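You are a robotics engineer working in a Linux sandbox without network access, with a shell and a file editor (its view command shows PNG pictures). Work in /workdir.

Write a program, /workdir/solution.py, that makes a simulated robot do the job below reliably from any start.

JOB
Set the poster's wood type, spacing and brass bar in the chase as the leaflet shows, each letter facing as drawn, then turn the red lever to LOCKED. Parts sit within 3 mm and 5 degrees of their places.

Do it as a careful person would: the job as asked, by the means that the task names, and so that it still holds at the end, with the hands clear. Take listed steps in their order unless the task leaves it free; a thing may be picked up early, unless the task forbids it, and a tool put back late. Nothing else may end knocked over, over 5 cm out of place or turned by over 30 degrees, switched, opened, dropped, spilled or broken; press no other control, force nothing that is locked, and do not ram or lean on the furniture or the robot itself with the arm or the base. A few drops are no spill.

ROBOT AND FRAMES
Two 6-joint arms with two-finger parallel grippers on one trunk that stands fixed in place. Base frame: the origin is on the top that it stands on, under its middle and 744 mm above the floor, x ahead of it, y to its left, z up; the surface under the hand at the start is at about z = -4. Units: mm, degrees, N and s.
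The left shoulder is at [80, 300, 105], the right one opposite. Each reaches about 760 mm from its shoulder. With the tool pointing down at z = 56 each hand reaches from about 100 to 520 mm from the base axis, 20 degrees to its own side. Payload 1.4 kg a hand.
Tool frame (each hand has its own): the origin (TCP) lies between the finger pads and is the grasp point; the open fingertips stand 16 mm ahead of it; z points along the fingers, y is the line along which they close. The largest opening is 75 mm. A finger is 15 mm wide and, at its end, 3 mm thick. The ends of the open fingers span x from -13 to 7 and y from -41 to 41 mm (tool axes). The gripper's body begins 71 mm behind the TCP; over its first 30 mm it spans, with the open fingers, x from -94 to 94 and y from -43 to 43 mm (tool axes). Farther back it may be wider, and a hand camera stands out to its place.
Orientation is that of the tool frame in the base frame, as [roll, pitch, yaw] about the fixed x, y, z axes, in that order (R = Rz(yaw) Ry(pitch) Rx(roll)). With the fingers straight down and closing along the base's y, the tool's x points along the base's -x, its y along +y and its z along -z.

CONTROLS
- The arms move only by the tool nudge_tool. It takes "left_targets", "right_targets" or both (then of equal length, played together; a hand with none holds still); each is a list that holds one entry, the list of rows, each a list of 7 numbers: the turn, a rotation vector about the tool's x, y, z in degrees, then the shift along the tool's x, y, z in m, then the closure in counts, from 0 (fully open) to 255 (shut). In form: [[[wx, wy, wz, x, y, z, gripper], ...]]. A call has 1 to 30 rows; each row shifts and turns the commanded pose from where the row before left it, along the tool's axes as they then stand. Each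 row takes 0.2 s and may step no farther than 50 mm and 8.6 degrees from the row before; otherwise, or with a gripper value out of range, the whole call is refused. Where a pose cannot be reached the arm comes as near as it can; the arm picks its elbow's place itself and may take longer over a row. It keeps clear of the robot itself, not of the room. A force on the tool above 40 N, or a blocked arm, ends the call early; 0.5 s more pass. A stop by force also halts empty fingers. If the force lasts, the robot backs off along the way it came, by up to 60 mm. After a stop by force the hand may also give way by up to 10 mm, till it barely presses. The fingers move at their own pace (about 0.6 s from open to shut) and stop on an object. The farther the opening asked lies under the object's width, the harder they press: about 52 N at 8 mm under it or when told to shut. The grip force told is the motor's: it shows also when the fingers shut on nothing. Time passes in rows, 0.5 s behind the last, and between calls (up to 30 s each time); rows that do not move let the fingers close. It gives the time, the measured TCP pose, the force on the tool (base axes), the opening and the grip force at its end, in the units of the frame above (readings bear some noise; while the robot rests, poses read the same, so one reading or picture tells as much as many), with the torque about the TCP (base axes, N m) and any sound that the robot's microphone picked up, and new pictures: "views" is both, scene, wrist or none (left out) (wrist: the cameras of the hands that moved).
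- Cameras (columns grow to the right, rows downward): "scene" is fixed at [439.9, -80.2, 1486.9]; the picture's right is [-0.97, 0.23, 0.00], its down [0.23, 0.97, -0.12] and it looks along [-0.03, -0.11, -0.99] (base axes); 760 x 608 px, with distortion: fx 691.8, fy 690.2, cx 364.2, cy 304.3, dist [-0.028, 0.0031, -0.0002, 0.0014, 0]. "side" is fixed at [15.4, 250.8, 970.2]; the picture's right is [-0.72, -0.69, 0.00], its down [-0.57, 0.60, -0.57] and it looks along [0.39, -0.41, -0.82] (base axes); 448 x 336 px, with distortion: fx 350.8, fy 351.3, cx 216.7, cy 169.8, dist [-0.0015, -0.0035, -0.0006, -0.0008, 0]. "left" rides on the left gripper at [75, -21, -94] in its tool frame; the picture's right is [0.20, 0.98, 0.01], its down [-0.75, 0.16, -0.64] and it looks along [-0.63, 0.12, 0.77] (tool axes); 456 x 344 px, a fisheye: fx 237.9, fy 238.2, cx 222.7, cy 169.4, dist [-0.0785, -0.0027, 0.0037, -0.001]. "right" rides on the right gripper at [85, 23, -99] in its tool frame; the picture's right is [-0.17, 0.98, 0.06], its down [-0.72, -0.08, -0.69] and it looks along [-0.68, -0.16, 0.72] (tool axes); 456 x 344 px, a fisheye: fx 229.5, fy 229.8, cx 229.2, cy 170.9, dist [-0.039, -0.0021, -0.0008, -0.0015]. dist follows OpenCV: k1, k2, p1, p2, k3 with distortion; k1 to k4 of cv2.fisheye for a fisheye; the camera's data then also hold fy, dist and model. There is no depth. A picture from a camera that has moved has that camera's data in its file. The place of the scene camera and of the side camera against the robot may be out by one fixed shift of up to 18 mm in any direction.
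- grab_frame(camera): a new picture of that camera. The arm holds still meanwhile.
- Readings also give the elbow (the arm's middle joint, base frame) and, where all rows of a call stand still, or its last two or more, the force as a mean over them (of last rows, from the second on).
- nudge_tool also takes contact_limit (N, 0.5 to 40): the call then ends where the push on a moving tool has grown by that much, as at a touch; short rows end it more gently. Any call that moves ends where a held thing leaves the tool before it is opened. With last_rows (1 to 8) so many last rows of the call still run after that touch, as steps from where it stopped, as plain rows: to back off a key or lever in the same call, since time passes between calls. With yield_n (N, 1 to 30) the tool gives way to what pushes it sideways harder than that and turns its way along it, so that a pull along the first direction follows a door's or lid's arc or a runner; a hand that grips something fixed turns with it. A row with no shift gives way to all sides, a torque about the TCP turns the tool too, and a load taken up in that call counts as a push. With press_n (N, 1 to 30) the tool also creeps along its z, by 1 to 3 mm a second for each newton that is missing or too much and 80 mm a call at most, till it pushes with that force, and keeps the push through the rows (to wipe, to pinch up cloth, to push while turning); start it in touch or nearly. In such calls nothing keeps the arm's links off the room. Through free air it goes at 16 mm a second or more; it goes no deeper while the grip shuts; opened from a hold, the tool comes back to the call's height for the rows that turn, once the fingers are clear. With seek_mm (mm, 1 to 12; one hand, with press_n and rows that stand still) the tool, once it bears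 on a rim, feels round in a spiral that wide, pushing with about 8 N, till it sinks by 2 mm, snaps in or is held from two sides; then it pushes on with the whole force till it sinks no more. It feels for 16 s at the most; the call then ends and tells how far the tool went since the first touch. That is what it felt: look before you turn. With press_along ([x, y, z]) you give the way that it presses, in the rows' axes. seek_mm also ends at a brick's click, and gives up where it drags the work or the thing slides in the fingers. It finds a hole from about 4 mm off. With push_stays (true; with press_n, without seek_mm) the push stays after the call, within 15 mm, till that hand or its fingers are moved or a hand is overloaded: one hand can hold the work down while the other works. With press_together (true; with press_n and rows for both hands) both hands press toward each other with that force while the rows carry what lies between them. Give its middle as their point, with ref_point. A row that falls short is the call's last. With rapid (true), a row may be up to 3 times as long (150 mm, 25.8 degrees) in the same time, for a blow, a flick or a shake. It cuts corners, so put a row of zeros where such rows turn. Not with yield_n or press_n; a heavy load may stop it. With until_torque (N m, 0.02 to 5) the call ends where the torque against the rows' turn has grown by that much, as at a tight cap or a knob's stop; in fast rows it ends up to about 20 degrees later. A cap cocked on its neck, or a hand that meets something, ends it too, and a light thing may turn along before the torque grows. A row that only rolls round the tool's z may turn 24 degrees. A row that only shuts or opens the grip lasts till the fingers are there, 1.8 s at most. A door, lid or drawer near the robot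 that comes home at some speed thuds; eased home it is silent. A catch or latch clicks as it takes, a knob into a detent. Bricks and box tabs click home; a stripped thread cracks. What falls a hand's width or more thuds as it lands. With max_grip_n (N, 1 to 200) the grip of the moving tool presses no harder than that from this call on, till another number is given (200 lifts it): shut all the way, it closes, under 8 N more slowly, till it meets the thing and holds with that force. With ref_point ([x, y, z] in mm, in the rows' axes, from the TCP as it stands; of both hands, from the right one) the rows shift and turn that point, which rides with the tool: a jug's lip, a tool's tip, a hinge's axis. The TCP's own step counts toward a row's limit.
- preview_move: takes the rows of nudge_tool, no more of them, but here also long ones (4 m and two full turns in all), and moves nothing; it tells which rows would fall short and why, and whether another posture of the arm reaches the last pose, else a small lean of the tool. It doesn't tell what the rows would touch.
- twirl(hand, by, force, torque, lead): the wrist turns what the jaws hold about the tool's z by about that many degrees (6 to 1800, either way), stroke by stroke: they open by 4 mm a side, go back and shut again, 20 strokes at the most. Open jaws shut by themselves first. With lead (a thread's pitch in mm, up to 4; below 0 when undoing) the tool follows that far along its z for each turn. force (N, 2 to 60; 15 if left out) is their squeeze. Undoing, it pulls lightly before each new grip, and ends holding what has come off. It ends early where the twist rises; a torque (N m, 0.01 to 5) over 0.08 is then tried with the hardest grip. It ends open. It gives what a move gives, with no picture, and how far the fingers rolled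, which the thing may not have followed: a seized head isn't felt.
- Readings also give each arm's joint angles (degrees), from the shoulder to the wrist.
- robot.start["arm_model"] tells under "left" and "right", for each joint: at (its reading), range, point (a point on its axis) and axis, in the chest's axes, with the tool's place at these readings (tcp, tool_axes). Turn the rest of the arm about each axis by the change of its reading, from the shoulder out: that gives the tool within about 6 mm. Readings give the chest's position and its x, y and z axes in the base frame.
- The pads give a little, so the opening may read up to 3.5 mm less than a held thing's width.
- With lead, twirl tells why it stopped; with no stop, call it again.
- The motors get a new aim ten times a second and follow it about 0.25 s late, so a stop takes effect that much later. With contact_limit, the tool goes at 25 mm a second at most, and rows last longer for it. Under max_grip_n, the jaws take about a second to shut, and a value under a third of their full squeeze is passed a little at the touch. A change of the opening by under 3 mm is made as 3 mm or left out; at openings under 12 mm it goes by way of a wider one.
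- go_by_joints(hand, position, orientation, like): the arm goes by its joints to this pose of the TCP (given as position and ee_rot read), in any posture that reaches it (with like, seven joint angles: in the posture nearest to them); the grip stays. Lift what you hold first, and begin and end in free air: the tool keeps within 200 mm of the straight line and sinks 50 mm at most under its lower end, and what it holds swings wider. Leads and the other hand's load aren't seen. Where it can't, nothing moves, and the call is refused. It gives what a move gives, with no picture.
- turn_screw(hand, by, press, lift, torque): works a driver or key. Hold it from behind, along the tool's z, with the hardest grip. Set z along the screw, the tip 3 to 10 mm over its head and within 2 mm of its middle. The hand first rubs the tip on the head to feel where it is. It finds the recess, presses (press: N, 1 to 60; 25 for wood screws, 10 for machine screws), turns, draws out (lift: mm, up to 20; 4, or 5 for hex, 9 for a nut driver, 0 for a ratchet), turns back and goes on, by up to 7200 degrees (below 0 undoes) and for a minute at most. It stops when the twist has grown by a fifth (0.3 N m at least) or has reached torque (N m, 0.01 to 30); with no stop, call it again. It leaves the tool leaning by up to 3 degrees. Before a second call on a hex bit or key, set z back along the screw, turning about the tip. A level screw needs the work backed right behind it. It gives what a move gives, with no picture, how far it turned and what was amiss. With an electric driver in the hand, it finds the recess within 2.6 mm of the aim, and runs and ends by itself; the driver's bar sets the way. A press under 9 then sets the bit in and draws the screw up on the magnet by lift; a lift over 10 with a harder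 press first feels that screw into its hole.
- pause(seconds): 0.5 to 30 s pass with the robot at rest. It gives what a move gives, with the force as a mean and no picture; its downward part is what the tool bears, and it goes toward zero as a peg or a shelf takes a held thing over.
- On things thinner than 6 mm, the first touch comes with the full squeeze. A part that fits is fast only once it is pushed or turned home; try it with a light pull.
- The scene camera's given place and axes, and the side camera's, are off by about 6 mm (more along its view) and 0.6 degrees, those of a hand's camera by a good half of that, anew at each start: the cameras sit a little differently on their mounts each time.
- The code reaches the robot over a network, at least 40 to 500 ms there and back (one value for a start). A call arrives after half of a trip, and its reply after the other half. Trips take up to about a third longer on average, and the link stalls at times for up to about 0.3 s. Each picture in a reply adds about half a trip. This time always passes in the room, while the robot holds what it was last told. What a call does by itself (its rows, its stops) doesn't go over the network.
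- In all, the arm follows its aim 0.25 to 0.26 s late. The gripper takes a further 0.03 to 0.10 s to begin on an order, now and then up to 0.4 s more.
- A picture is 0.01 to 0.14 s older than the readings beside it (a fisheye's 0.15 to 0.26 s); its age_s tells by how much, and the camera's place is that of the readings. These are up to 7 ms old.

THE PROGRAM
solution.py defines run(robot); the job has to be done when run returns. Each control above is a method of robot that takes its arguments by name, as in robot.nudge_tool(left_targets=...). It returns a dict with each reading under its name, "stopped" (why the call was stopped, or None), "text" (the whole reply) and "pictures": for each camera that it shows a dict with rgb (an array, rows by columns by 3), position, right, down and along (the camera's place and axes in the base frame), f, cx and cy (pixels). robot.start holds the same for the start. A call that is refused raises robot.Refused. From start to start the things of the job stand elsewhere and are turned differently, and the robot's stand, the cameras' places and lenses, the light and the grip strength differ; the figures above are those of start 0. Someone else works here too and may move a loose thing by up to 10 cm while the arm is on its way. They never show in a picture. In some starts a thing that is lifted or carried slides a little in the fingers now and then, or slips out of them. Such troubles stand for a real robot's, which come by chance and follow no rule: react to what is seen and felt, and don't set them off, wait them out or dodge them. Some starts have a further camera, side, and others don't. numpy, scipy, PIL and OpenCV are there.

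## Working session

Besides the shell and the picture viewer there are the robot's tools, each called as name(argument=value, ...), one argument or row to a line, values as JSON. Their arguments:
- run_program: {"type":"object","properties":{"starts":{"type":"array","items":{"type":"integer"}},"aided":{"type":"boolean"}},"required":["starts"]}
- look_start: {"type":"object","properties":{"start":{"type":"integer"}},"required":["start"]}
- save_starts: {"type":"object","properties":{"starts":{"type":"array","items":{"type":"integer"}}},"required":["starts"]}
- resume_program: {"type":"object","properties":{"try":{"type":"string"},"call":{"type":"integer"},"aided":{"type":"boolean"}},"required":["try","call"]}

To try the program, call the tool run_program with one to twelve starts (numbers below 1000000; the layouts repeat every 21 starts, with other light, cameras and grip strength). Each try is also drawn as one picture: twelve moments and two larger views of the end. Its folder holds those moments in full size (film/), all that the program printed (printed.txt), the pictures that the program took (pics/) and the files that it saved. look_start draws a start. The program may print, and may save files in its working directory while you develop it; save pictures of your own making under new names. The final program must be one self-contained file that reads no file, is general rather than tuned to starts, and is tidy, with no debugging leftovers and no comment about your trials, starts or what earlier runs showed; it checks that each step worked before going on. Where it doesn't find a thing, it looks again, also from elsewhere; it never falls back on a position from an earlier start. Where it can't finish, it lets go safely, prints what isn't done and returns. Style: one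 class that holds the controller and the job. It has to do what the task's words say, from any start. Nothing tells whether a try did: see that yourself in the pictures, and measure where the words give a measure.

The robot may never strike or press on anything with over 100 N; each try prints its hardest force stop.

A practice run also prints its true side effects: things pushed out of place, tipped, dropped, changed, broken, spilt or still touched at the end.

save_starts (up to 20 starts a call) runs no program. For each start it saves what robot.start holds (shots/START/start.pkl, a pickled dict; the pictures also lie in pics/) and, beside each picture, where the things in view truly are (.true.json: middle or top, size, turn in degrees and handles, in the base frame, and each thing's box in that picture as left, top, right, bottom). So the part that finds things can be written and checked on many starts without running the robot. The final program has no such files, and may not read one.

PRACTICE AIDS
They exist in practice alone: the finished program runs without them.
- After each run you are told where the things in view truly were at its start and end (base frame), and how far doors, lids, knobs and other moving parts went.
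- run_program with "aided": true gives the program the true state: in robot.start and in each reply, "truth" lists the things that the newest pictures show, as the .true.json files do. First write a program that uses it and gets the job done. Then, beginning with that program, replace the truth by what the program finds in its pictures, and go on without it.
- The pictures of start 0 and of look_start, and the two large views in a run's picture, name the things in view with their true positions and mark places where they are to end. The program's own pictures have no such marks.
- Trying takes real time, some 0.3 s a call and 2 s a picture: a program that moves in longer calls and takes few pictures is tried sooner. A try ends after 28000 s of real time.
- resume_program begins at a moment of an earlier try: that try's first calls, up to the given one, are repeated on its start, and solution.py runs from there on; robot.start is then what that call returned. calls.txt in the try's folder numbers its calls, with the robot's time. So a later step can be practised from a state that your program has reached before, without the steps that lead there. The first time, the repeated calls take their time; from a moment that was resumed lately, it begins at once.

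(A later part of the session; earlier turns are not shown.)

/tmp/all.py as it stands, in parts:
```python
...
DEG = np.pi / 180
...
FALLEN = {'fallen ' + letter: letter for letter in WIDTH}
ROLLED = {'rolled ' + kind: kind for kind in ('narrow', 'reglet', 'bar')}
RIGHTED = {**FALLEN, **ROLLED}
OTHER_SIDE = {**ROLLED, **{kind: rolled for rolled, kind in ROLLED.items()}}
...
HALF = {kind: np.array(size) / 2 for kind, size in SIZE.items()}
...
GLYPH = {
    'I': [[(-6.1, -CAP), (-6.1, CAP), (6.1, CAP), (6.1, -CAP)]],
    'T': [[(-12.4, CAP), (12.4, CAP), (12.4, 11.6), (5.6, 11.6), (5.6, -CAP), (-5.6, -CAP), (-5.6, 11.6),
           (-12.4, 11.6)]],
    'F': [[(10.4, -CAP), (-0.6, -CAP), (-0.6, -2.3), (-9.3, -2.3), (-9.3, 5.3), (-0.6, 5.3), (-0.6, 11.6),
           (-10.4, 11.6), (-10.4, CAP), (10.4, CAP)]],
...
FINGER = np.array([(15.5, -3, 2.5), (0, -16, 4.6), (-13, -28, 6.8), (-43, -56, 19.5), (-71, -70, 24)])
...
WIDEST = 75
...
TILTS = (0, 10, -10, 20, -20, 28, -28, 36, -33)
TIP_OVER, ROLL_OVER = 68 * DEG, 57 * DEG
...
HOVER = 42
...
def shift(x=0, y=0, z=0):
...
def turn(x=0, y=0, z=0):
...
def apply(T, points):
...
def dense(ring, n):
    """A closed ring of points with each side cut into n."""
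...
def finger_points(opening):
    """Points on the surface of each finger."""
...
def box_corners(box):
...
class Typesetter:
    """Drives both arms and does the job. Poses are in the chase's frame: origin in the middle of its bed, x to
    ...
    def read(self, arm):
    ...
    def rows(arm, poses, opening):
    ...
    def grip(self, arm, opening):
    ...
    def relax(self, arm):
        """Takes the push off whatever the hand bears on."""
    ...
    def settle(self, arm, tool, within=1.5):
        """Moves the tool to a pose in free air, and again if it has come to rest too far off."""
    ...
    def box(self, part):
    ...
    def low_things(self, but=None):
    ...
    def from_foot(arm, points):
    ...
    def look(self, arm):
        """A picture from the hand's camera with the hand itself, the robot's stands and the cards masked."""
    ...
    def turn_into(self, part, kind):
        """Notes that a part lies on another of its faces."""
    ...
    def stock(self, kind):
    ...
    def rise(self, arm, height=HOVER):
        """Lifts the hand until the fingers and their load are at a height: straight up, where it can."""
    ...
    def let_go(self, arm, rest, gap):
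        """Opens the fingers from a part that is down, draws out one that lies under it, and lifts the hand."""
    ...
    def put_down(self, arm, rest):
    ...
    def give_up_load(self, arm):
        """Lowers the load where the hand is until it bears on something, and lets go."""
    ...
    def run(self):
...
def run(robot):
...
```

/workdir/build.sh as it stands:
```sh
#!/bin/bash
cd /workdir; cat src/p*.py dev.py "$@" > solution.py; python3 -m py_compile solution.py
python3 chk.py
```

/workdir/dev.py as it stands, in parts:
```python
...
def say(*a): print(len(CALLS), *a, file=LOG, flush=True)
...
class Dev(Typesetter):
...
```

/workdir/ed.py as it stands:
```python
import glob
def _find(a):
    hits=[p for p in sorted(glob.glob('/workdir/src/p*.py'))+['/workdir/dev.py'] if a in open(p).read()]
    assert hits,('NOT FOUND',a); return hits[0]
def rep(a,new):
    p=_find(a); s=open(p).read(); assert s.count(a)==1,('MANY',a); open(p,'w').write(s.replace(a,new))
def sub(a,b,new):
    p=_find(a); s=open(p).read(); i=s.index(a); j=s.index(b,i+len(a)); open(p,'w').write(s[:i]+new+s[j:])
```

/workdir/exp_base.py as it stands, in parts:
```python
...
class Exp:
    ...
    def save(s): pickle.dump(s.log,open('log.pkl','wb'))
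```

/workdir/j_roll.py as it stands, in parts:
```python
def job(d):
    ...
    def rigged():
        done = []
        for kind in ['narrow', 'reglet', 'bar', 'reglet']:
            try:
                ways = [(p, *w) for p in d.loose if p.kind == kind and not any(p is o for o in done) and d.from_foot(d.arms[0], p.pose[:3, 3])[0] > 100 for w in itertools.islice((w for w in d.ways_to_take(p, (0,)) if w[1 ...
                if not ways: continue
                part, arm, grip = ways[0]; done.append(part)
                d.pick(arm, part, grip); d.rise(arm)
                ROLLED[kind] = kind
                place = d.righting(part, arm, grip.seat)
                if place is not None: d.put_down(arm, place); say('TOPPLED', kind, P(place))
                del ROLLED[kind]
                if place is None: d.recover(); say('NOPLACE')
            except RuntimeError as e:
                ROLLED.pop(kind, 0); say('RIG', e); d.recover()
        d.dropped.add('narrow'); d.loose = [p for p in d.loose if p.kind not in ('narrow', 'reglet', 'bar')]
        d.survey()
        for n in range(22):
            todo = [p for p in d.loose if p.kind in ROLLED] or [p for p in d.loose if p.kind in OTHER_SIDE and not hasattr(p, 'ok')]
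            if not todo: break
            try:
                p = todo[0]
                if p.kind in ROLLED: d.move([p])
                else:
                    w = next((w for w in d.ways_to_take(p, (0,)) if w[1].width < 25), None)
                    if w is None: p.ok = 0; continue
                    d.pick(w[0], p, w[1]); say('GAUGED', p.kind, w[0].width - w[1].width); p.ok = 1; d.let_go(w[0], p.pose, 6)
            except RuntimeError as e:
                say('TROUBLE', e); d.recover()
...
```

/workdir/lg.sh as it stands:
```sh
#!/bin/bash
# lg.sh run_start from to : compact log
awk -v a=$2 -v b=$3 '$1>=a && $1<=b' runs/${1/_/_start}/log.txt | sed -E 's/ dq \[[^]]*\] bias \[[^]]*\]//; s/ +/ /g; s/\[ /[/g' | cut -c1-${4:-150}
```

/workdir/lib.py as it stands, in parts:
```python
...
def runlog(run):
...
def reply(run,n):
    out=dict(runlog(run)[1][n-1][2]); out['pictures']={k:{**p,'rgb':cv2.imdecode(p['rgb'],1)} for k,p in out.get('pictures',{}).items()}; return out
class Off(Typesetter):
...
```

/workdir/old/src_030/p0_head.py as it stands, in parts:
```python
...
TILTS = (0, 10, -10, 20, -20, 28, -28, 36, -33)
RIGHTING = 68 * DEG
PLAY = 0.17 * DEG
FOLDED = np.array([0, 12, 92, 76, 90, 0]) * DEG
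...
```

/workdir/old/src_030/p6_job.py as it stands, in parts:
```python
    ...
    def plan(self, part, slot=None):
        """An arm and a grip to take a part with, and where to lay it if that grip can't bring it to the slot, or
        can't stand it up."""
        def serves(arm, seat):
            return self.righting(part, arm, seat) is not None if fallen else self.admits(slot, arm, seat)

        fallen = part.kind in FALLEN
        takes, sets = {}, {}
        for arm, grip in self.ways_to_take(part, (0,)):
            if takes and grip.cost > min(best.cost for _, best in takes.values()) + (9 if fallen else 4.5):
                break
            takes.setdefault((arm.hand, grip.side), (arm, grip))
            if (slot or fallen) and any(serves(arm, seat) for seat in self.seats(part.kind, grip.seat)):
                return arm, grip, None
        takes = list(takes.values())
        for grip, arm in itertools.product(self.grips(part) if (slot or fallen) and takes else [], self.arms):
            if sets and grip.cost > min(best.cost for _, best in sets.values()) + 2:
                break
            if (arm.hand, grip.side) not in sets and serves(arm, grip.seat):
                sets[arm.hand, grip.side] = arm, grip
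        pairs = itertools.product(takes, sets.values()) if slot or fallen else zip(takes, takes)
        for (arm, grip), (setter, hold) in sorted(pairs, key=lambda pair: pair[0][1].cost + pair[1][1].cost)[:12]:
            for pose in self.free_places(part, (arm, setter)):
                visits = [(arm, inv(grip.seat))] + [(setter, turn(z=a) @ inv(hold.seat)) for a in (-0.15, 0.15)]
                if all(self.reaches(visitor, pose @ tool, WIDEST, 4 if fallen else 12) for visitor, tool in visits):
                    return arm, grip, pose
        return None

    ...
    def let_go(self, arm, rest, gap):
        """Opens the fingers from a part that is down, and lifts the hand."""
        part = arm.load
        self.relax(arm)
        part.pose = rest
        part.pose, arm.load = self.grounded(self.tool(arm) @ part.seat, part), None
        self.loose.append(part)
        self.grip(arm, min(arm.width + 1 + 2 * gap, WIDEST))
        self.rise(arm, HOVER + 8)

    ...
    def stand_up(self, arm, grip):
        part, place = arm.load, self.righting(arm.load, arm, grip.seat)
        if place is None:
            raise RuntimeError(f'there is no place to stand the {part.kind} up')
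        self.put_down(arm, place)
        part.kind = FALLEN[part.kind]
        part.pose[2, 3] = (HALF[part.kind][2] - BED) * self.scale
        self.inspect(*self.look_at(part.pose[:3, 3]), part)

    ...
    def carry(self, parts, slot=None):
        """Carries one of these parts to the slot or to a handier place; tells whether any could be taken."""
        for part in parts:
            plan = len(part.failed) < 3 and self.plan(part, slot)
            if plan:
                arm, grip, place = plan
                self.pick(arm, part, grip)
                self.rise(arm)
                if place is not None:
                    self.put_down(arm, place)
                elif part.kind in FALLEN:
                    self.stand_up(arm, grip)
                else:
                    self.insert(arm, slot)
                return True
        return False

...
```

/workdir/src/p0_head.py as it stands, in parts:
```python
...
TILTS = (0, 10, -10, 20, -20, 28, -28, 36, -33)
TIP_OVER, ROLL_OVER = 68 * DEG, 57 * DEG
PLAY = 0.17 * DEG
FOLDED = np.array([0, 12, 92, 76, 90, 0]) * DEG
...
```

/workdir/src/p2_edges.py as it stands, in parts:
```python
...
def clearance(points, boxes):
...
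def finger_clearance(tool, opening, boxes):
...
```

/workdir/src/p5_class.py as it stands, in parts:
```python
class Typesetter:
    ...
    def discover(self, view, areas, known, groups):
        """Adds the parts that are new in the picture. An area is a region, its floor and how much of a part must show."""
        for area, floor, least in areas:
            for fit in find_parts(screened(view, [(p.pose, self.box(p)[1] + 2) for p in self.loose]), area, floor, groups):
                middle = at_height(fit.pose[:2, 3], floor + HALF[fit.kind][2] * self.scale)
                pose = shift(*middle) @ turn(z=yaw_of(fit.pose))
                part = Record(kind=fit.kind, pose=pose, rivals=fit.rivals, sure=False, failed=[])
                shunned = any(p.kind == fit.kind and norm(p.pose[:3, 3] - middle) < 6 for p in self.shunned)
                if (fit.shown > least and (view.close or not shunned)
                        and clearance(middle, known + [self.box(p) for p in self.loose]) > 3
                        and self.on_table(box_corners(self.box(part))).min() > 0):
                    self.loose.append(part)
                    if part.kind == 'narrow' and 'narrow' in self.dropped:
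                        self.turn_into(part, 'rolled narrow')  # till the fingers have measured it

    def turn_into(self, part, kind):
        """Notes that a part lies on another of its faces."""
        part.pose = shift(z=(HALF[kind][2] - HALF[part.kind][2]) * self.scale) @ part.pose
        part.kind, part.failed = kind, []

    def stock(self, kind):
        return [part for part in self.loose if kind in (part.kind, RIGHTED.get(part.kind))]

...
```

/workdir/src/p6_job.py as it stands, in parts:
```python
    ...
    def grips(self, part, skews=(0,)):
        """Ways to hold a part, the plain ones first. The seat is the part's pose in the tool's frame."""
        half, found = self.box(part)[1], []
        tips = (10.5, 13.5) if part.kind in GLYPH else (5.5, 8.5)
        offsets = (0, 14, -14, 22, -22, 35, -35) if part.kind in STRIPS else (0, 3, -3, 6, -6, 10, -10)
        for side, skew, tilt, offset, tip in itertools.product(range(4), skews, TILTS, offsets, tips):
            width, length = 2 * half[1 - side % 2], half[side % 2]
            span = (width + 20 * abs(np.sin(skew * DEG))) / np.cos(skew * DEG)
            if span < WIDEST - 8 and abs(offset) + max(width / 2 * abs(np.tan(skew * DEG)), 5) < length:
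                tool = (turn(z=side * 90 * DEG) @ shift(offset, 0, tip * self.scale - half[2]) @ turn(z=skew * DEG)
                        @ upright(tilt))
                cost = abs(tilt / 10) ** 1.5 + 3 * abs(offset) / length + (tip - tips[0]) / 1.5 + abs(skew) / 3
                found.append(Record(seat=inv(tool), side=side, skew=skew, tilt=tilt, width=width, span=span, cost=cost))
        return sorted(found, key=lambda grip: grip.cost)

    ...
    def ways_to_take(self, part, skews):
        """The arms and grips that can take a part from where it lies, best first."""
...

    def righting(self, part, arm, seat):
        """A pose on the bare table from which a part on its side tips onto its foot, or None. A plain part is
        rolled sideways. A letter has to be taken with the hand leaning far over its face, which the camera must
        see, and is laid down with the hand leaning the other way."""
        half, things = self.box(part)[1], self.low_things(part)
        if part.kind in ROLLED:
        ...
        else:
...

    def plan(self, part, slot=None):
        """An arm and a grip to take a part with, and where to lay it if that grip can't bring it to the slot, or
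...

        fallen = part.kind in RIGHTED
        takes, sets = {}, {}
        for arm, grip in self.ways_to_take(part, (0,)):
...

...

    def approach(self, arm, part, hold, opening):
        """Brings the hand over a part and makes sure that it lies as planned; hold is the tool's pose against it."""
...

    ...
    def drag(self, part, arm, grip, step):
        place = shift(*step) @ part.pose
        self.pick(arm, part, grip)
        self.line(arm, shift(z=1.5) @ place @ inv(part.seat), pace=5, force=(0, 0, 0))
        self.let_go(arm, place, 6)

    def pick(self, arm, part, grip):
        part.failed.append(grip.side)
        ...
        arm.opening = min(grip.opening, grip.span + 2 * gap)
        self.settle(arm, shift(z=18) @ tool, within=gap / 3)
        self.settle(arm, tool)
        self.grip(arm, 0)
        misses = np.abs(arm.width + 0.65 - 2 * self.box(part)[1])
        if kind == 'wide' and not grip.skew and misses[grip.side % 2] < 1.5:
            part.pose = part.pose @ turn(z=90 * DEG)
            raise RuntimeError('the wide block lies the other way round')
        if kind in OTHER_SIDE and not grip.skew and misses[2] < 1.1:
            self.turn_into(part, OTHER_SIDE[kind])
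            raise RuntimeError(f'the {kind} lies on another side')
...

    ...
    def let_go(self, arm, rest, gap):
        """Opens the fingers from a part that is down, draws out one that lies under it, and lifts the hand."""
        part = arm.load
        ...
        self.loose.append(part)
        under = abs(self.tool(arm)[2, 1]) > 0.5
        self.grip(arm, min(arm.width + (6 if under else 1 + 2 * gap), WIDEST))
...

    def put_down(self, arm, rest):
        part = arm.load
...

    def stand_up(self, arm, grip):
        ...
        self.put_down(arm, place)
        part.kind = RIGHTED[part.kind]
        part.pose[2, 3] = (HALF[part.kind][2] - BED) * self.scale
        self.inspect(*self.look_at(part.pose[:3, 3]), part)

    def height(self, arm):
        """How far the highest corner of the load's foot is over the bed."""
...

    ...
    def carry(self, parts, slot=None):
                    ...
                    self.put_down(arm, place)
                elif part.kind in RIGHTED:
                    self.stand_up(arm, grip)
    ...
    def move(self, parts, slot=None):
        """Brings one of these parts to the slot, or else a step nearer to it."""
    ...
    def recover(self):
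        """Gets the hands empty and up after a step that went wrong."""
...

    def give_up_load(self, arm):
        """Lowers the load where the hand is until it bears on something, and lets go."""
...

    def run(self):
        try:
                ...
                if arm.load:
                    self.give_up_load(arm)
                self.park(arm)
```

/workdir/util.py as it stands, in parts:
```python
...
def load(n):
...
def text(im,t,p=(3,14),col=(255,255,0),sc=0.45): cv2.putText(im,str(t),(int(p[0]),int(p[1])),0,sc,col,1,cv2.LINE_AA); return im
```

```bash
cd /workdir && python3 - <<'E'
from ed import *
rep("""                    if part.kind == 'narrow' and 'narrow' in self.dropped:
                        self.turn_into(part, 'rolled narrow')  # till the fingers have measured it
""", """                    if part.kind in self.dropped & OTHER_SIDE.keys():
                        self.roll_over(part)
""")
sub("    def turn_into(self", "    def stock(", '''    def roll_over(self, part):
        """Notes that a plain part lies on its other side. Pictures hardly tell the two apart, so one that has been
        dropped counts as rolled until the fingers have measured it."""
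        kind = OTHER_SIDE[part.kind]
        part.pose = shift(z=(HALF[kind][2] - HALF[part.kind][2]) * self.scale) @ part.pose
        part.kind, part.failed = kind, []

''')
rep("self.turn_into(part, OTHER_SIDE[kind])", "self.roll_over(part)")
rep("tips = (10.5, 13.5) if part.kind in GLYPH else (5.5, 8.5)", "tips = (10.5, 13.5) if part.kind in GLYPH else (7.5,) if part.kind in ROLLED else (5.5, 8.5)")
rep("""        self.settle(arm, shift(z=18) @ tool, within=gap / 3)
""", """        self.settle(arm, shift(z=18) @ tool, within=gap / 3)
        if kind in ROLLED:
            self.touch_down(arm)
            felt = apply(self.tool(arm), finger_points(arm.width))[..., 2].min()
            arm.fix = shift(z=box_corners(self.box(part))[:, 2].min() - felt) @ arm.fix
""")
sub("    def give_up_load(self, arm):", "    def run(self):", "")
rep("                    self.give_up_load(arm)\n", "                    self.touch_down(arm)\n                    self.let_go(arm, arm.load.pose, 7)\n")
rep("    def approach(self, arm, part, hold, opening):", '''    def touch_down(self, arm):
        """Lowers the hand until it or its load bears on something."""
        goal = self.tool(arm)
        for _ in range(30):
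            goal[2, 3] = self.tool(arm)[2, 3] - 8
            self.line(arm, goal, pace=2, force=(0, 0, 0))
            if self.tool(arm)[2, 3] - goal[2, 3] > 6:
                break
        self.relax(arm)

    def approach(self, arm, part, hold, opening):''')
rep('''        """Opens the fingers from a part that is down, draws out one that lies under it, and lifts the hand."""''', '''        """Opens the fingers from a part that is down, and lifts the hand."""''')
sub("        under = abs(self.tool(arm)[2, 1]) > 0.5", "    def put_down(", '''        if abs(self.tool(arm)[2, 1]) > 0.5:
            self.shed(arm)
        else:
            self.grip(arm, min(arm.width + 1 + 2 * gap, WIDEST))
        self.rise(arm, HOVER + 8)

    def shed(self, arm):
        """Lets a part slide off the lower finger of a hand that leans sideways: the hand opens and comes upright
        about that finger's tip, which stays on the table."""
        tool = self.tool(arm)
        lower = -np.sign(tool[2, 1])
        tip = apply(tool, (0, lower * arm.width / 2, FINGER[0, 0]))
        axis = np.cross(tool[:3, 2], (0, 0, -1))
        axis = tool[:3, 0] * (1, 1, 0) * np.sign(axis @ tool[:3, 0])
        for share in (0, 0, 0, 0.4, 0.8):
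            if not share:
                tool, arm.opening = tool @ shift(y=-lower * 3), arm.width + 6
            pose = shift(*tip) @ shift(z=-4) @ turn(*share * ROLL_OVER * axis) @ shift(*-tip) @ tool
            self.line(arm, pose, pace=3, force=(0, 0, 0))
        self.relax(arm)
        self.grip(arm, arm.width + 16)

''')
rep("""        part.kind = RIGHTED[part.kind]
        part.pose[2, 3]""", """        part.kind = FALLEN.get(part.kind, part.kind)
        part.pose[2, 3]""")
E
sed -i "s/d.dropped.add('narrow');/d.dropped |= {'narrow', 'reglet', 'bar'};/; s/d.pick(arm, part, grip); d.rise(arm)$/ROLLED[kind] = kind; arm, grip = next(w for w in d.ways_to_take(part, (0,)) if w[1].width < 25 and w[1].tilt == 0); d.pick(arm, part, grip); d.rise(arm)/; s/ or \[p for p in d.loose if p.kind in OTHER_SIDE and not hasattr(p, 'ok')\]//; s/range(22)/range(14)/" j_roll.py
cat >> j_roll.py <<'E'
def shed(s, arm):
    Typesetter.shed(s, arm)
_line = Dev.line
def line(s, arm, tool, **k):
    _line(s, arm, tool, **k)
    if k.get('pace') == 3: s.look(arm); say('SHED')
Dev.line = line
E
./build.sh j_roll.py
```

```text
find_parts undefined {'DEBUG'}
turn_lever undefined {'say'}
work undefined {'say'}
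```

run_program(
  starts=[308,304],
)

```text
start 308: the program ran to its end; ended at 517 s after 251 calls; force stops 0; side effects: none; picture: runs/032_start308/film.png
truly, at the start (base frame, mm): poster letter p middle [300.0, -453.0, 11.0], turned 38.0 degrees; poster letter r middle [205.0, 267.0, 11.0], turned 1.0 degrees; poster letter i middle [489.0, 141.0, 11.0], turned 109.0 degrees; poster letter n middle [86.0, -43.0, 11.0], turned -173.0 degrees; poster letter t middle [137.0, 36.0, 11.0], turned -128.0 degrees; narrow spacing block middle [403.0, -290.0, 7.0], turned 89.0 degrees; reglet strip middle [165.0, -295.0, 7.0], turned 64.0 degrees; poster letter f middle [303.0, 57.0, 11.0], turned -33.0 degrees; poster letter a middle [212.0, -500.0, 11.0], turned 74.0 degrees; poster letter i middle [120.0, -411.0, 11.0], turned -109.0 degrees; poster letter r middle [78.0, 49.0, 11.0], turned 167.0 degrees; wide spacing block middle [268.0, 165.0, 7.0], turned 95.0 degrees; reglet strip middle [461.0, -272.0, 7.0], turned -104.0 degrees; poster letter m middle [275.0, -272.0, 11.0], turned -92.0 degrees; poster letter a middle [311.0, 322.0, 11.0], turned -172.0 degrees; poster letter y middle [433.0, -492.0, 11.0], turned -135.0 degrees
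truly, at the end (base frame, mm): poster letter p middle [300.0, -453.0, 11.0], turned 38.0 degrees; poster letter r middle [205.0, 267.0, 11.0], turned 1.0 degrees; poster letter i middle [489.0, 141.0, 11.0], turned 109.0 degrees; poster letter n middle [86.0, -43.0, 11.0], turned -173.0 degrees; poster letter t middle [137.0, 36.0, 11.0], turned -128.0 degrees; narrow spacing block middle [403.0, -290.0, 7.0], turned 83.0 degrees; reglet strip middle [164.0, -295.0, 7.0], turned 64.0 degrees; poster letter f middle [303.0, 57.0, 11.0], turned -33.0 degrees; poster letter a middle [212.0, -500.0, 11.0], turned 74.0 degrees; poster letter i middle [120.0, -411.0, 11.0], turned -109.0 degrees; poster letter r middle [78.0, 49.0, 11.0], turned 167.0 degrees; wide spacing block middle [268.0, 165.0, 7.0], turned 95.0 degrees; reglet strip middle [436.0, -327.0, 7.0], turned -104.0 degrees; poster letter m middle [275.0, -272.0, 11.0], turned -92.0 degrees; poster letter a middle [311.0, 322.0, 11.0], turned -172.0 degrees; poster letter y middle [433.0, -492.0, 11.0], turned -135.0 degrees

start 304: the program ran to its end; ended at 813 s after 456 calls; force stops 0; side effects: none; picture: runs/032_start304/film.png
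truly, at the start (base frame, mm): poster letter p middle [325.0, -252.0, 5.0], turned -179.0 degrees; poster letter r middle [392.0, 475.0, 5.0], turned -51.0 degrees; poster letter i middle [391.0, -55.0, 5.0], turned 111.0 degrees; poster letter n middle [143.0, 276.0, 5.0], turned -123.0 degrees; poster letter t middle [270.0, 500.0, 5.0], turned -144.0 degrees; narrow spacing block middle [320.0, -40.0, 1.0], turned -180.0 degrees; reglet strip middle [197.0, -91.0, 1.0], turned 114.0 degrees; poster letter f middle [461.0, 586.0, 5.0], turned -49.0 degrees; poster letter a middle [373.0, -121.0, 5.0], turned -163.0 degrees; poster letter i middle [494.0, 324.0, 5.0], turned -3.0 degrees; poster letter r middle [296.0, 378.0, 5.0], turned -140.0 degrees; wide spacing block middle [432.0, 62.0, 1.0], turned 141.0 degrees; reglet strip middle [85.0, 100.0, 1.0], turned 1.0 degrees; poster letter m middle [138.0, -130.0, 5.0], turned 138.0 degrees; poster letter a middle [366.0, 397.0, 5.0], turned 106.0 degrees; poster letter y middle [79.0, -76.0, 5.0], turned -27.0 degrees
truly, at the end (base frame, mm): poster letter p middle [325.0, -252.0, 5.0], turned -179.0 degrees; poster letter r middle [267.0, -31.0, 5.0], turned -5.0 degrees; poster letter i middle [391.0, -55.0, 5.0], turned 111.0 degrees; poster letter n middle [143.0, 276.0, 5.0], turned -123.0 degrees; poster letter t middle [270.0, 500.0, 5.0], turned -144.0 degrees; narrow spacing block middle [318.0, -40.0, 1.0], turned 180.0 degrees; reglet strip middle [359.0, 559.0, 1.0], turned -95.0 degrees; poster letter f middle [461.0, 586.0, 5.0], turned -49.0 degrees; poster letter a middle [373.0, -121.0, 5.0], turned -163.0 degrees; poster letter i middle [494.0, 324.0, 5.0], turned -3.0 degrees; poster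 letter r middle [296.0, 378.0, 5.0], turned -140.0 degrees; wide spacing block middle [432.0, 62.0, 1.0], turned 141.0 degrees; reglet strip middle [85.0, 101.0, 1.0], turned 1.0 degrees; poster letter m middle [138.0, -130.0, 5.0], turned 138.0 degrees; poster letter a middle [366.0, 397.0, 5.0], turned 106.0 degrees; poster letter y middle [79.0, -76.0, 5.0], turned -27.0 degrees
```

```bash
cd /workdir && for s in 308 304; do echo == $s; ./lg.sh 032_$s 45 999 100 | grep -v " mv \| edges \| look \|take_in\| cal \| LOAD\|refit\|SHED\|INSPECT" ; done;  ./lg.sh 032_308 58 70 170
```

```text
== 308
68 RIG stopped in row 6 (right hand): the held thing left the tool; the commanded pose is now the me
78 RIG the reglet does not lie as it seemed to
105 DOWN bar [-1.54 3.15 -4.21] [1.73 0.03 -0.47]
119 TOPPLED bar (25.0 250.0 4.1 y-120.0 t57.0)
124 PLAN rolled bar (42.9 238.6 0.9 y59.4 t0.0) ('left', 0, 0, 0, '0.0', array([0.5 , 0. , 17.19]), 
138 TROUBLE the rolled bar lies on another side
176 PLAN rolled reglet (-132.8 -218.3 0.9 y69.1 t0.0) ('right', 0, 0, -10, '1.0', array([-0.84, 0. ,
190 TROUBLE the rolled reglet lies on another side
193 PLAN rolled reglet (138.0 -225.0 0.9 y81.6 t0.0) ('right', 0, 0, 0, '0.0', array([0.5 , 0. , 17.
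205 TROUBLE the rolled reglet lies on another side
208 PLAN rolled narrow (108.8 193.3 3.5 y76.6 t0.0) ('left', 3, 0, 10, '1.0', array([1.49, -0. , 15.
225 TROUBLE the rolled narrow lies on another side
228 PLAN rolled narrow (100.2 -188.1 3.5 y89.9 t0.0) ('right', 3, 0, 0, '0.0', array([0.5, 0. , 14.6
243 TROUBLE the rolled narrow lies on another side
251 time 410 in calls 286 sim 516.5
== 304
77 DOWN narrow [0.85 -0.22 -2.47] [0.2 -1.74 0.13]
91 TOPPLED narrow (-50.0 -175.0 6.0 y-0.0 t57.0)
115 DOWN reglet [0.3 1.28 -0.17] [1.53 -0.17 -0.38]
129 TOPPLED reglet (0.0 350.0 3.9 y-90.0 t57.0)
149 DOWN bar [1.71 -2.52 -2.13] [-1.19 0.23 -0.37]
163 TOPPLED bar (-75.0 375.0 3.9 y120.0 t57.0)
168 PLAN rolled bar (-70.0 371.7 0.9 y119.6 t0.0) ('left', 0, 0, 0, '0.0', array([0.5, 0. , 17.1]), 
188 DOWN rolled bar [1.89 -3.27 -2.1 ] [-1.19 0.32 -0.25]
209 PLAN rolled reglet (-218.0 -134.0 0.9 y6.4 t0.0) ('left', 0, 0, 0, '0.0', array([0.5, 0. , 17.1]
224 TROUBLE the rolled reglet lies on another side
227 PLAN rolled reglet (12.9 343.9 0.9 y89.6 t0.0) ('left', 0, 0, 0, '0.0', array([0.5, 0. , 17.1]),
240 TROUBLE the rolled reglet lies on another side
243 PLAN rolled narrow (-33.6 -171.2 3.3 y0.6 t0.0) ('left', 3, 0, 0, '0.0', array([0.5 , 0. , 14.65
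257 TROUBLE the rolled narrow lies on another side
260 PLAN rolled narrow (26.7 -251.4 3.3 y5.9 t0.0) ('left', 3, 0, 0, '0.0', array([0.5 , 0. , 14.65]
273 TROUBLE the rolled narrow lies on another side
276 PLAN rolled bar (-72.5 378.7 0.9 y120.7 t0.0) ('left', 0, 0, 0, '0.0', array([0.5, 0. , 17.1]), 
299 TROUBLE something is in the left hand's way
309 DOWN rolled bar [0.22 -0.82 0.64] [-0.03 -0.3 -0.03]
312 PLAN rolled reglet (3.4 344.8 0.9 y89.2 t0.0) None 0.1s t 580.6
312 DRAG rolled reglet (3.4 344.8 0.9 y89.2 t0.0) None 0.4s
312 SHOVE rolled reglet (3.4 344.8 0.9 y89.2 t0.0) ('left', array([278.46, 249.24, -62.85]), '(-7.7 
312 ROOM rolled reglet
312 PLAN reglet (12.9 343.9 2.0 y89.5 t0.0) None 0.1s t 580.6
312 PLAN R (53.1 263.5 6.2 y-46.3 t0.0) ('left', 0, 0, 0, '0.0', array([0.5 , 0. , 14.97]), '(-25.0 
327 DOWN R [-0.92 0.22 -2.96] [0.07 0.01 -0.21]
330 PLAN rolled bar (125.7 199.7 0.9 y60.0 t0.0) ('left', 0, 0, 0, '0.0', array([0.5, 0. , 17.1]), F
349 DOWN rolled bar [0.99 -1.91 -1.32] [-1.23 0.03 -0.37]
366 PLAN rolled bar (127.5 199.6 0.9 y60.4 t0.0) ('left', 0, 0, 0, '0.0', array([0.5, 0. , 17.1]), F
384 DOWN rolled bar [0.51 -1.93 -1.3 ] [-1.13 0.04 -0.06]
401 PLAN rolled bar (127.8 199.5 0.9 y60.9 t0.0) ('left', 0, 0, 0, '0.0', array([0.5, 0. , 17.1]), F
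420 DOWN rolled bar [-0.65 -1.59 -0.75] [-1.44 0.28 -0.1 ]
437 PLAN rolled bar (126.4 198.8 0.9 y59.8 t0.0) ('left', 0, 0, 0, '0.0', array([0.5, 0. , 17.1]), F
448 TROUBLE the rolled bar lies on another side
456 time 633 in calls 506 sim 812.6
58 mv r 2 T (100.2 -188.2 60.8 y2.5 t0.6) [-0.12 1.28 0.2 ] e87 w 35.0 [0.6, 0.5, 0.2] 
58 look 16 right
58 refit narrow [-3.74 -3.59 -1.14] [-0.01 0.26 1.43] mis 0.27 hue 0.00 shown 1.00 ok
58 take_in 19 gone new
58 INSPECT narrow (99.7 -188.7 2.1 y93.8 t0.0) fix [-3.75 3.59 1.14]
59 mv r 4 (99.0 -187.0 35.7 y3.6 t0.0) [-1.1 0.71 -0.34] e91 w 35.0 [0.2, -0.7, 0.1] 
60 mv r 4 T (98.9 -187.0 27.0 y3.6 t0.1) [-0.15 0.65 -0.75] e92 w 35.0 [0.3, -0.1, 1.0] 
61 mv r 5 T (97.6 -186.8 18.6 y3.6 t0.1) [-1.42 0.53 -0.35] e94 w 35.0 [0.6, -0.7, 0.7] 
62 mv r 5 T (98.2 -186.7 11.0 y3.7 t0.0) [-0.81 0.34 0.38] e95 w 35.0 [-0.1, 0.2, 2.1] 
63 mv r 4 T (98.3 -186.6 10.5 y3.7 t0.2) [-0.71 0.44 7.49] e95 w 35.0 [2.2, 0.5, 8.5] 
64 mv r 1 T (97.9 -186.5 11.2 y3.7 t0.2) [-0.42 0.06 0.71] e95 w 35.0 [0.7, 0.3, 1.3] 
65 mv r 2 (99.5 -186.4 17.3 y3.9 t0.1) [-0.49 0.7 -0.8 ] e93 w 35.0 [-1.8, 0.4, -1.0] 
66 mv r 1 (99.9 -187.9 17.2 y3.9 t0.1) [-0.31 0.49 -0.9 ] e93 w 35.0 [-1.5, 0.6, -1.9] 
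67 mv r 3 T (99.9 -187.9 17.3 y3.9 t0.1) [-0.01 0.1 0.1 ] e93 w 17.8 [0.5, 0.3, -0.1] 
68 mv r 6 (98.7 -188.4 62.8 y3.8 t0.4) [-1.15 -0.53 -2.4 ] e86 w 0.0 [-0.1, 0.5, -1.9] stopped in row 6 (right hand): the held thing left the tool; the commanded pose is 
68 RIG stopped in row 6 (right hand): the held thing left the tool; the commanded pose is now the measured one
69 mv r 1 T (99.1 -188.3 62.1 y3.8 t0.3) [0.39 0.33 -0.71] e86 w 0.0 [0.6, 0.0, -0.6] 
```

```bash
cd /workdir && cat > t_shed.py <<'E'
from lib import *
from PIL import Image
import sys
run=sys.argv[1].replace('_','_start'); start,C,V=runlog(run); rows=[]
for n0 in map(int,sys.argv[2:]):
    ims=[]
    for i,(n,hand,_) in enumerate(V):
        if n0-4<=n<=n0+13 and hand!='scene':
            rgb=reply(run,n)['pictures'][hand]['rgb']; im=cv2.resize(rgb[95:245,150:310],None,fx=1.6,fy=1.6,interpolation=cv2.INTER_CUBIC); im=(255*(im/255.)**.7).astype(np.uint8); text(im,str(n),(5,15),(255,0,0)); ims.append(im)
    rows.append(np.hstack((ims+[ims[0]*0]*6)[:6]))
Image.fromarray(np.vstack(rows)).save('v/a.png')
E
python3 t_shed.py 032_304 77 115 149 349; ./lg.sh 032_304 347 363 130 | grep " mv " | grep -v "mv l 2 T.*zz"
```

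```text
347 mv l 2 T (112.3 206.4 56.5 y60.5 t56.4) [0. 0. -0.1] e111 w 14.6 [1.9, 2.0, -2.4] 
348 mv l 5 (111.1 207.8 24.2 y60.4 t56.6) [-1.04 -0.65 2.02] e114 w 14.6 [0.2, -0.1, -1.1] 
349 mv l 9 T (114.3 208.3 14.8 y59.3 t58.2) [2.18 -0.1 7.56] e115 w 14.6 [0.3, 1.6, 0.2] 
350 mv l 1 T (114.4 208.2 15.6 y59.5 t58.3) [0.37 -0.77 0.8 ] e115 w 14.6 [-1.6, -2.3, -2.5] 
351 mv l 1 T (116.5 209.6 16.9 y58.8 t58.8) [1.29 0.86 2.81] e115 w 20.5 [0.0, -0.1, 0.2] 
352 mv l 2 T (116.5 209.6 16.8 y58.8 t58.8) [1.3 0.86 2.71] e115 w 20.5 [-1.2, -0.4, 0.9] 
353 mv l 2 T (118.1 207.1 18.4 y58.9 t58.9) [1.07 0.23 1.76] e115 w 26.4 [-1.4, 0.0, -1.0] 
354 mv l 2 T (118.1 207.1 18.6 y58.9 t58.9) [1.07 0.23 1.86] e115 w 26.4 [-0.2, 0.0, -1.1] 
355 mv l 2 T (119.8 205.7 21.1 y58.5 t59.1) [1.33 -0.09 1.82] e115 w 32.5 [0.2, 0.4, -1.1] 
356 mv l 2 T (119.8 205.6 20.9 y58.7 t59.1) [1.33 -0.1 1.62] e115 w 32.5 [-0.5, -0.1, -1.8] 
357 mv l 16 T (127.0 202.2 20.5 y59.0 t36.4) [0.88 0.8 1.17] e102 w 32.5 [-1.9, -1.3, 0.2] 
358 mv l 2 T (126.8 202.0 20.5 y59.0 t36.4) [0.7 0.68 1.17] e102 w 32.5 [-3.3, -1.4, -0.6] 
359 mv l 16 T (133.9 196.6 18.4 y59.1 t13.1) [0.64 -0.58 2.51] e83 w 32.5 [-4.5, -1.3, -0.9] 
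360 mv l 2 T (134.0 196.4 18.5 y59.1 t13.2) [0.66 -0.68 2.6 ] e83 w 32.5 [-3.4, -1.1, -1.6] 
361 mv l 1 T (134.3 196.5 18.9 y59.1 t13.3) [0.29 0.13 0.39] e84 w 32.5 [-1.0, 0.0, -1.1] 
362 mv l 3 T (134.0 196.3 19.0 y59.1 t13.3) [-0.02 0.2 0.49] e84 w 48.4 [1.2, 0.8, 0.9] 
363 mv l 7 (132.9 195.8 73.9 y59.0 t13.3) [-1.44 0.26 -0.39] e75 w 48.4 [-1.1, 0.0, -1.0] 
```

View /workdir/v/a.png

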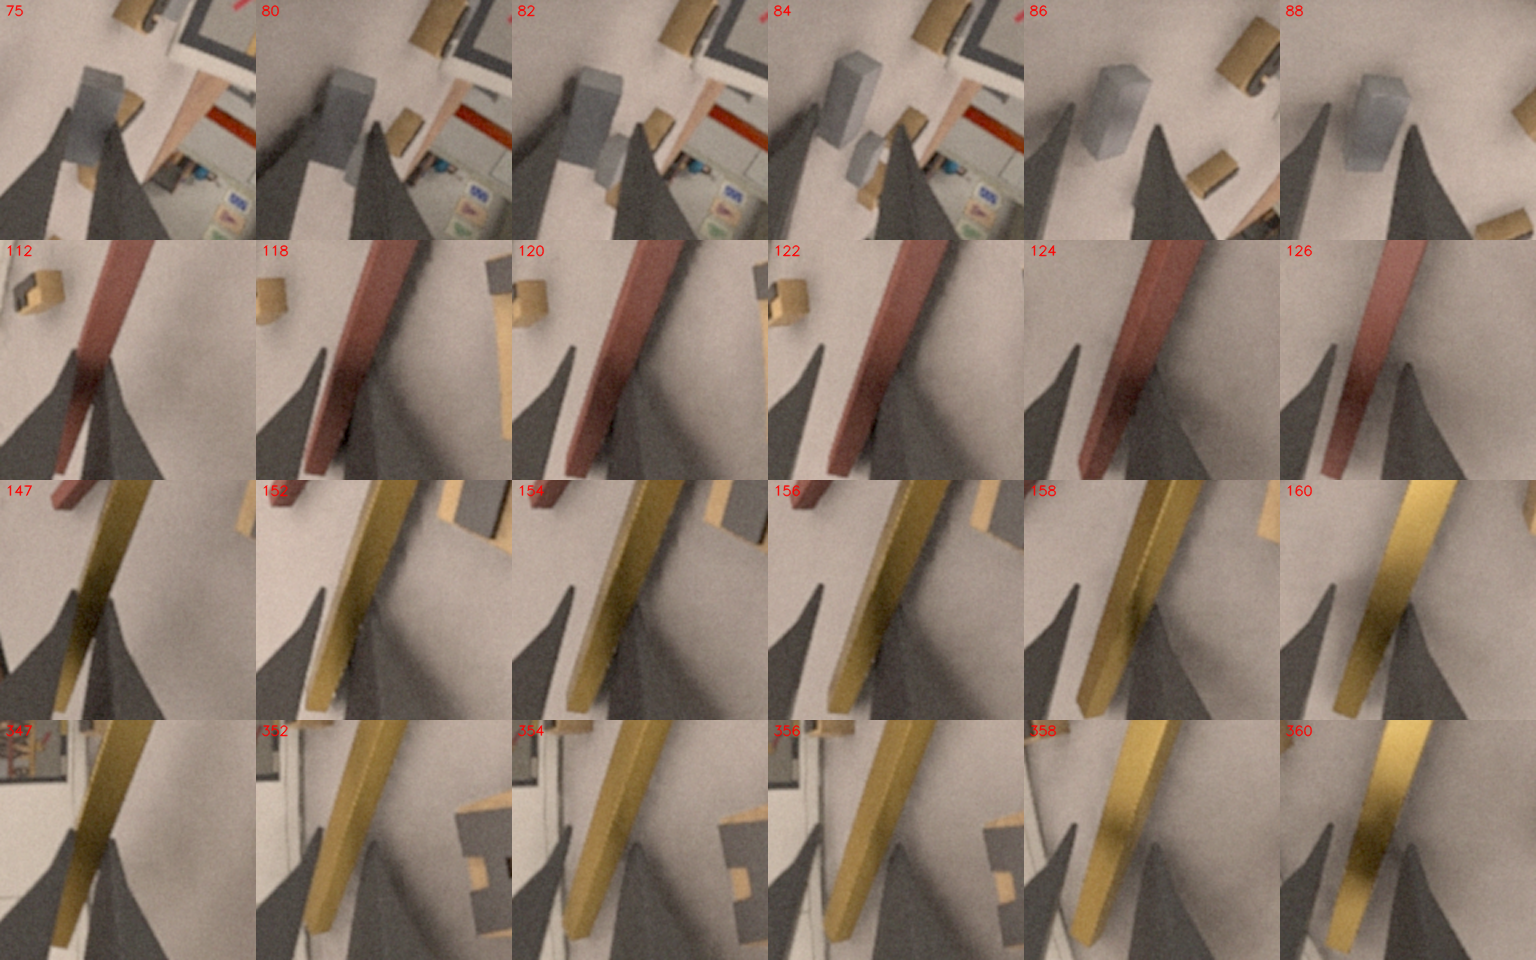

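```bash
cd /workdir && python3 - <<'E'
from ed import *
old=open('old/src_030/p6_job.py').read()
i=old.index("    def righting(self"); j=old.index("    def plan(self")
sub("    def righting(self, part, arm, seat):", "    def plan(self", old[i:j])
rep("TIP_OVER, ROLL_OVER = 68 * DEG, 57 * DEG\n", "RIGHTING = 68 * DEG\n")
rep("        fallen = part.kind in RIGHTED\n", "        fallen = part.kind in FALLEN\n")
rep("(7.5,) if part.kind in ROLLED else ", "")
rep("""        for side, skew, tilt, offset, tip in itertools.product(range(4), skews, TILTS, offsets, tips):
""", """        widest = 30 if part.kind in ROLLED else WIDEST - 8
        for side, skew, tilt, offset, tip in itertools.product(range(4), skews, TILTS, offsets, tips):
""")
rep("if span < WIDEST - 8 and abs", "if span < widest and abs")
sub("        if abs(self.tool(arm)[2, 1]) > 0.5:\n            self.shed", "    def put_down(", """        self.grip(arm, min(arm.width + 1 + 2 * gap, WIDEST))
        self.rise(arm, HOVER + 8)

""")
rep("part.kind = FALLEN.get(part.kind, part.kind)", "part.kind = FALLEN[part.kind]")
rep("                elif part.kind in RIGHTED:", "                elif part.kind in FALLEN:")
rep("""                self.pick(arm, part, grip)
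                self.rise(arm)
""", """                self.pick(arm, part, grip)
                if part.kind in ROLLED and self.tumble(arm):
                    return True
                self.rise(arm)
""")
rep("    def height(self, arm):", '''    def tumble(self, arm):
        """Rolls the plain part that the fingers have closed on over by one side: a fingertip presses on its top, by
        the edge, and draws it over. Tells whether there was room for that."""
        part, tool = arm.load, self.tool(arm)
        things, corners = self.low_things(part), box_corners(self.box(part))
        ways = [way for way in (tool[:3, 1], -tool[:3, 1]) if clearance(dense(corners[4:], 12) + 20 * way, things) > 2
                and all(finger_clearance(shift(*y * way) @ tool, part.width + 10, things) > 2 for y in (-9, 3, 15))]
        if not ways:
            return False
        self.let_go(arm, part.pose, 5)
        up = corners[:, 2].max() - apply(tool, finger_points(arm.width))[..., 2].min()
        start = shift(*-((arm.width - part.width) / 2 + 3.5) * ways[0][:2], up) @ tool
        self.settle(arm, shift(z=5) @ start, within=0.9)
        for drawn in (0, 23):
            self.line(arm, shift(*drawn * ways[0][:2], -6) @ start, pace=2, force=(0, 0, 0))
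        self.relax(arm)
        self.rise(arm)
        part.pose = shift(*15 * ways[0][:2]) @ part.pose
        return True

    def height(self, arm):''')
E
cat > j_roll.py <<'E'
def job(d):
    def rigged():
        done = []
        for kind in ['narrow', 'reglet', 'bar', 'reglet', 'narrow']:
            try:
                ways = [(p, *w) for p in d.loose if p.kind == kind and not any(p is o for o in done) and d.from_foot(d.arms[0], p.pose[:3, 3])[0] > 100 for w in itertools.islice((w for w in d.ways_to_take(p, (0,)) if w[1].width < 25), 1)]
                if not ways: continue
                part, arm, grip = ways[0]; done.append(part)
                ROLLED[kind] = kind; d.pick(arm, part, grip); del ROLLED[kind]
                if d.tumble(arm): say('TOPPLED', kind); d.roll_over(part)
                else: d.recover(); say('NOROOM')
            except RuntimeError as e:
                ROLLED.pop(kind, 0); say('RIG', e); d.recover()
        for n in range(16):
            todo = [p for p in d.loose if p.kind in ROLLED]
            if not todo: break
            try: d.move(todo)
            except RuntimeError as e:
                say('TROUBLE', e); d.recover()
    d.work = rigged
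    d.run()
_line = Dev.line; IN = []
def line(s, arm, tool, **k):
    _line(s, arm, tool, **k)
    if IN and k.get('pace') == 2: s.look(arm)
def tumble(s, arm):
    IN.append(1); say('TUMBLE', arm.load.kind)
    try: return Typesetter.tumble(s, arm)
    finally: IN.pop(); say('TUMBLED')
Dev.line = line; Dev.tumble = tumble
E
./build.sh j_roll.py; grep -n "def box_corners" -A5 src/p2_edges.py
```

```text
find_parts undefined {'DEBUG'}
turn_lever undefined {'say'}
work undefined {'say'}
```

run_program(
  starts=[308,304],
)

```text
start 308: the program ran to its end; ended at 495 s after 243 calls; force stops 0; side effects: none; picture: runs/033_start308/film.png
truly, at the start (base frame, mm): poster letter p middle [300.0, -453.0, 11.0], turned 38.0 degrees; poster letter r middle [205.0, 267.0, 11.0], turned 1.0 degrees; poster letter i middle [489.0, 141.0, 11.0], turned 109.0 degrees; poster letter n middle [86.0, -43.0, 11.0], turned -173.0 degrees; poster letter t middle [137.0, 36.0, 11.0], turned -128.0 degrees; narrow spacing block middle [403.0, -290.0, 7.0], turned 89.0 degrees; reglet strip middle [165.0, -295.0, 7.0], turned 64.0 degrees; poster letter f middle [303.0, 57.0, 11.0], turned -33.0 degrees; poster letter a middle [212.0, -500.0, 11.0], turned 74.0 degrees; poster letter i middle [120.0, -411.0, 11.0], turned -109.0 degrees; poster letter r middle [78.0, 49.0, 11.0], turned 167.0 degrees; wide spacing block middle [268.0, 165.0, 7.0], turned 95.0 degrees; reglet strip middle [461.0, -272.0, 7.0], turned -104.0 degrees; poster letter m middle [275.0, -272.0, 11.0], turned -92.0 degrees; poster letter a middle [311.0, 322.0, 11.0], turned -172.0 degrees; poster letter y middle [433.0, -492.0, 11.0], turned -135.0 degrees
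truly, at the end (base frame, mm): poster letter p middle [300.0, -453.0, 11.0], turned 38.0 degrees; poster letter r middle [205.0, 267.0, 11.0], turned 1.0 degrees; poster letter i middle [486.0, 228.0, 11.0], turned 113.0 degrees; poster letter n middle [86.0, -43.0, 11.0], turned -173.0 degrees; poster letter t middle [137.0, 36.0, 11.0], turned -128.0 degrees; narrow spacing block middle [291.0, -363.0, 7.0], turned -6.0 degrees; reglet strip middle [165.0, -295.0, 7.0], turned 64.0 degrees; poster letter f middle [303.0, 57.0, 11.0], turned -33.0 degrees; poster letter a middle [212.0, -500.0, 11.0], turned 74.0 degrees; poster letter i middle [120.0, -411.0, 11.0], turned -109.0 degrees; poster letter r middle [78.0, 49.0, 11.0], turned 167.0 degrees; wide spacing block middle [268.0, 165.0, 7.0], turned 95.0 degrees; reglet strip middle [478.0, -243.0, 6.0], turned -105.0 degrees; poster letter m middle [275.0, -272.0, 11.0], turned -92.0 degrees; poster letter a middle [311.0, 322.0, 11.0], turned -172.0 degrees; poster letter y middle [433.0, -492.0, 11.0], turned -135.0 degrees

start 304: the program ran to its end; ended at 545 s after 404 calls; force stops 0; side effects: none; picture: runs/033_start304/film.png
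truly, at the start (base frame, mm): poster letter p middle [325.0, -252.0, 5.0], turned -179.0 degrees; poster letter r middle [392.0, 475.0, 5.0], turned -51.0 degrees; poster letter i middle [391.0, -55.0, 5.0], turned 111.0 degrees; poster letter n middle [143.0, 276.0, 5.0], turned -123.0 degrees; poster letter t middle [270.0, 500.0, 5.0], turned -144.0 degrees; narrow spacing block middle [320.0, -40.0, 1.0], turned -180.0 degrees; reglet strip middle [197.0, -91.0, 1.0], turned 114.0 degrees; poster letter f middle [461.0, 586.0, 5.0], turned -49.0 degrees; poster letter a middle [373.0, -121.0, 5.0], turned -163.0 degrees; poster letter i middle [494.0, 324.0, 5.0], turned -3.0 degrees; poster letter r middle [296.0, 378.0, 5.0], turned -140.0 degrees; wide spacing block middle [432.0, 62.0, 1.0], turned 141.0 degrees; reglet strip middle [85.0, 100.0, 1.0], turned 1.0 degrees; poster letter m middle [138.0, -130.0, 5.0], turned 138.0 degrees; poster letter a middle [366.0, 397.0, 5.0], turned 106.0 degrees; poster letter y middle [79.0, -76.0, 5.0], turned -27.0 degrees
truly, at the end (base frame, mm): poster letter p middle [325.0, -252.0, 5.0], turned -179.0 degrees; poster letter r middle [392.0, 475.0, 5.0], turned -51.0 degrees; poster letter i middle [391.0, -55.0, 5.0], turned 111.0 degrees; poster letter n middle [143.0, 276.0, 5.0], turned -123.0 degrees; poster letter t middle [270.0, 500.0, 5.0], turned -144.0 degrees; narrow spacing block middle [331.0, -39.0, 1.0], turned -175.0 degrees; reglet strip middle [203.0, -88.0, 1.0], turned 115.0 degrees; poster letter f middle [461.0, 586.0, 5.0], turned -49.0 degrees; poster letter a middle [373.0, -121.0, 5.0], turned -163.0 degrees; poster letter i middle [494.0, 324.0, 5.0], turned -3.0 degrees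; poster letter r middle [296.0, 378.0, 5.0], turned -140.0 degrees; wide spacing block middle [432.0, 62.0, 1.0], turned 141.0 degrees; reglet strip middle [85.0, 100.0, 1.0], turned 1.0 degrees; poster letter m middle [138.0, -130.0, 5.0], turned 138.0 degrees; poster letter a middle [366.0, 397.0, 5.0], turned 106.0 degrees; poster letter y middle [79.0, -76.0, 5.0], turned -27.0 degrees
```

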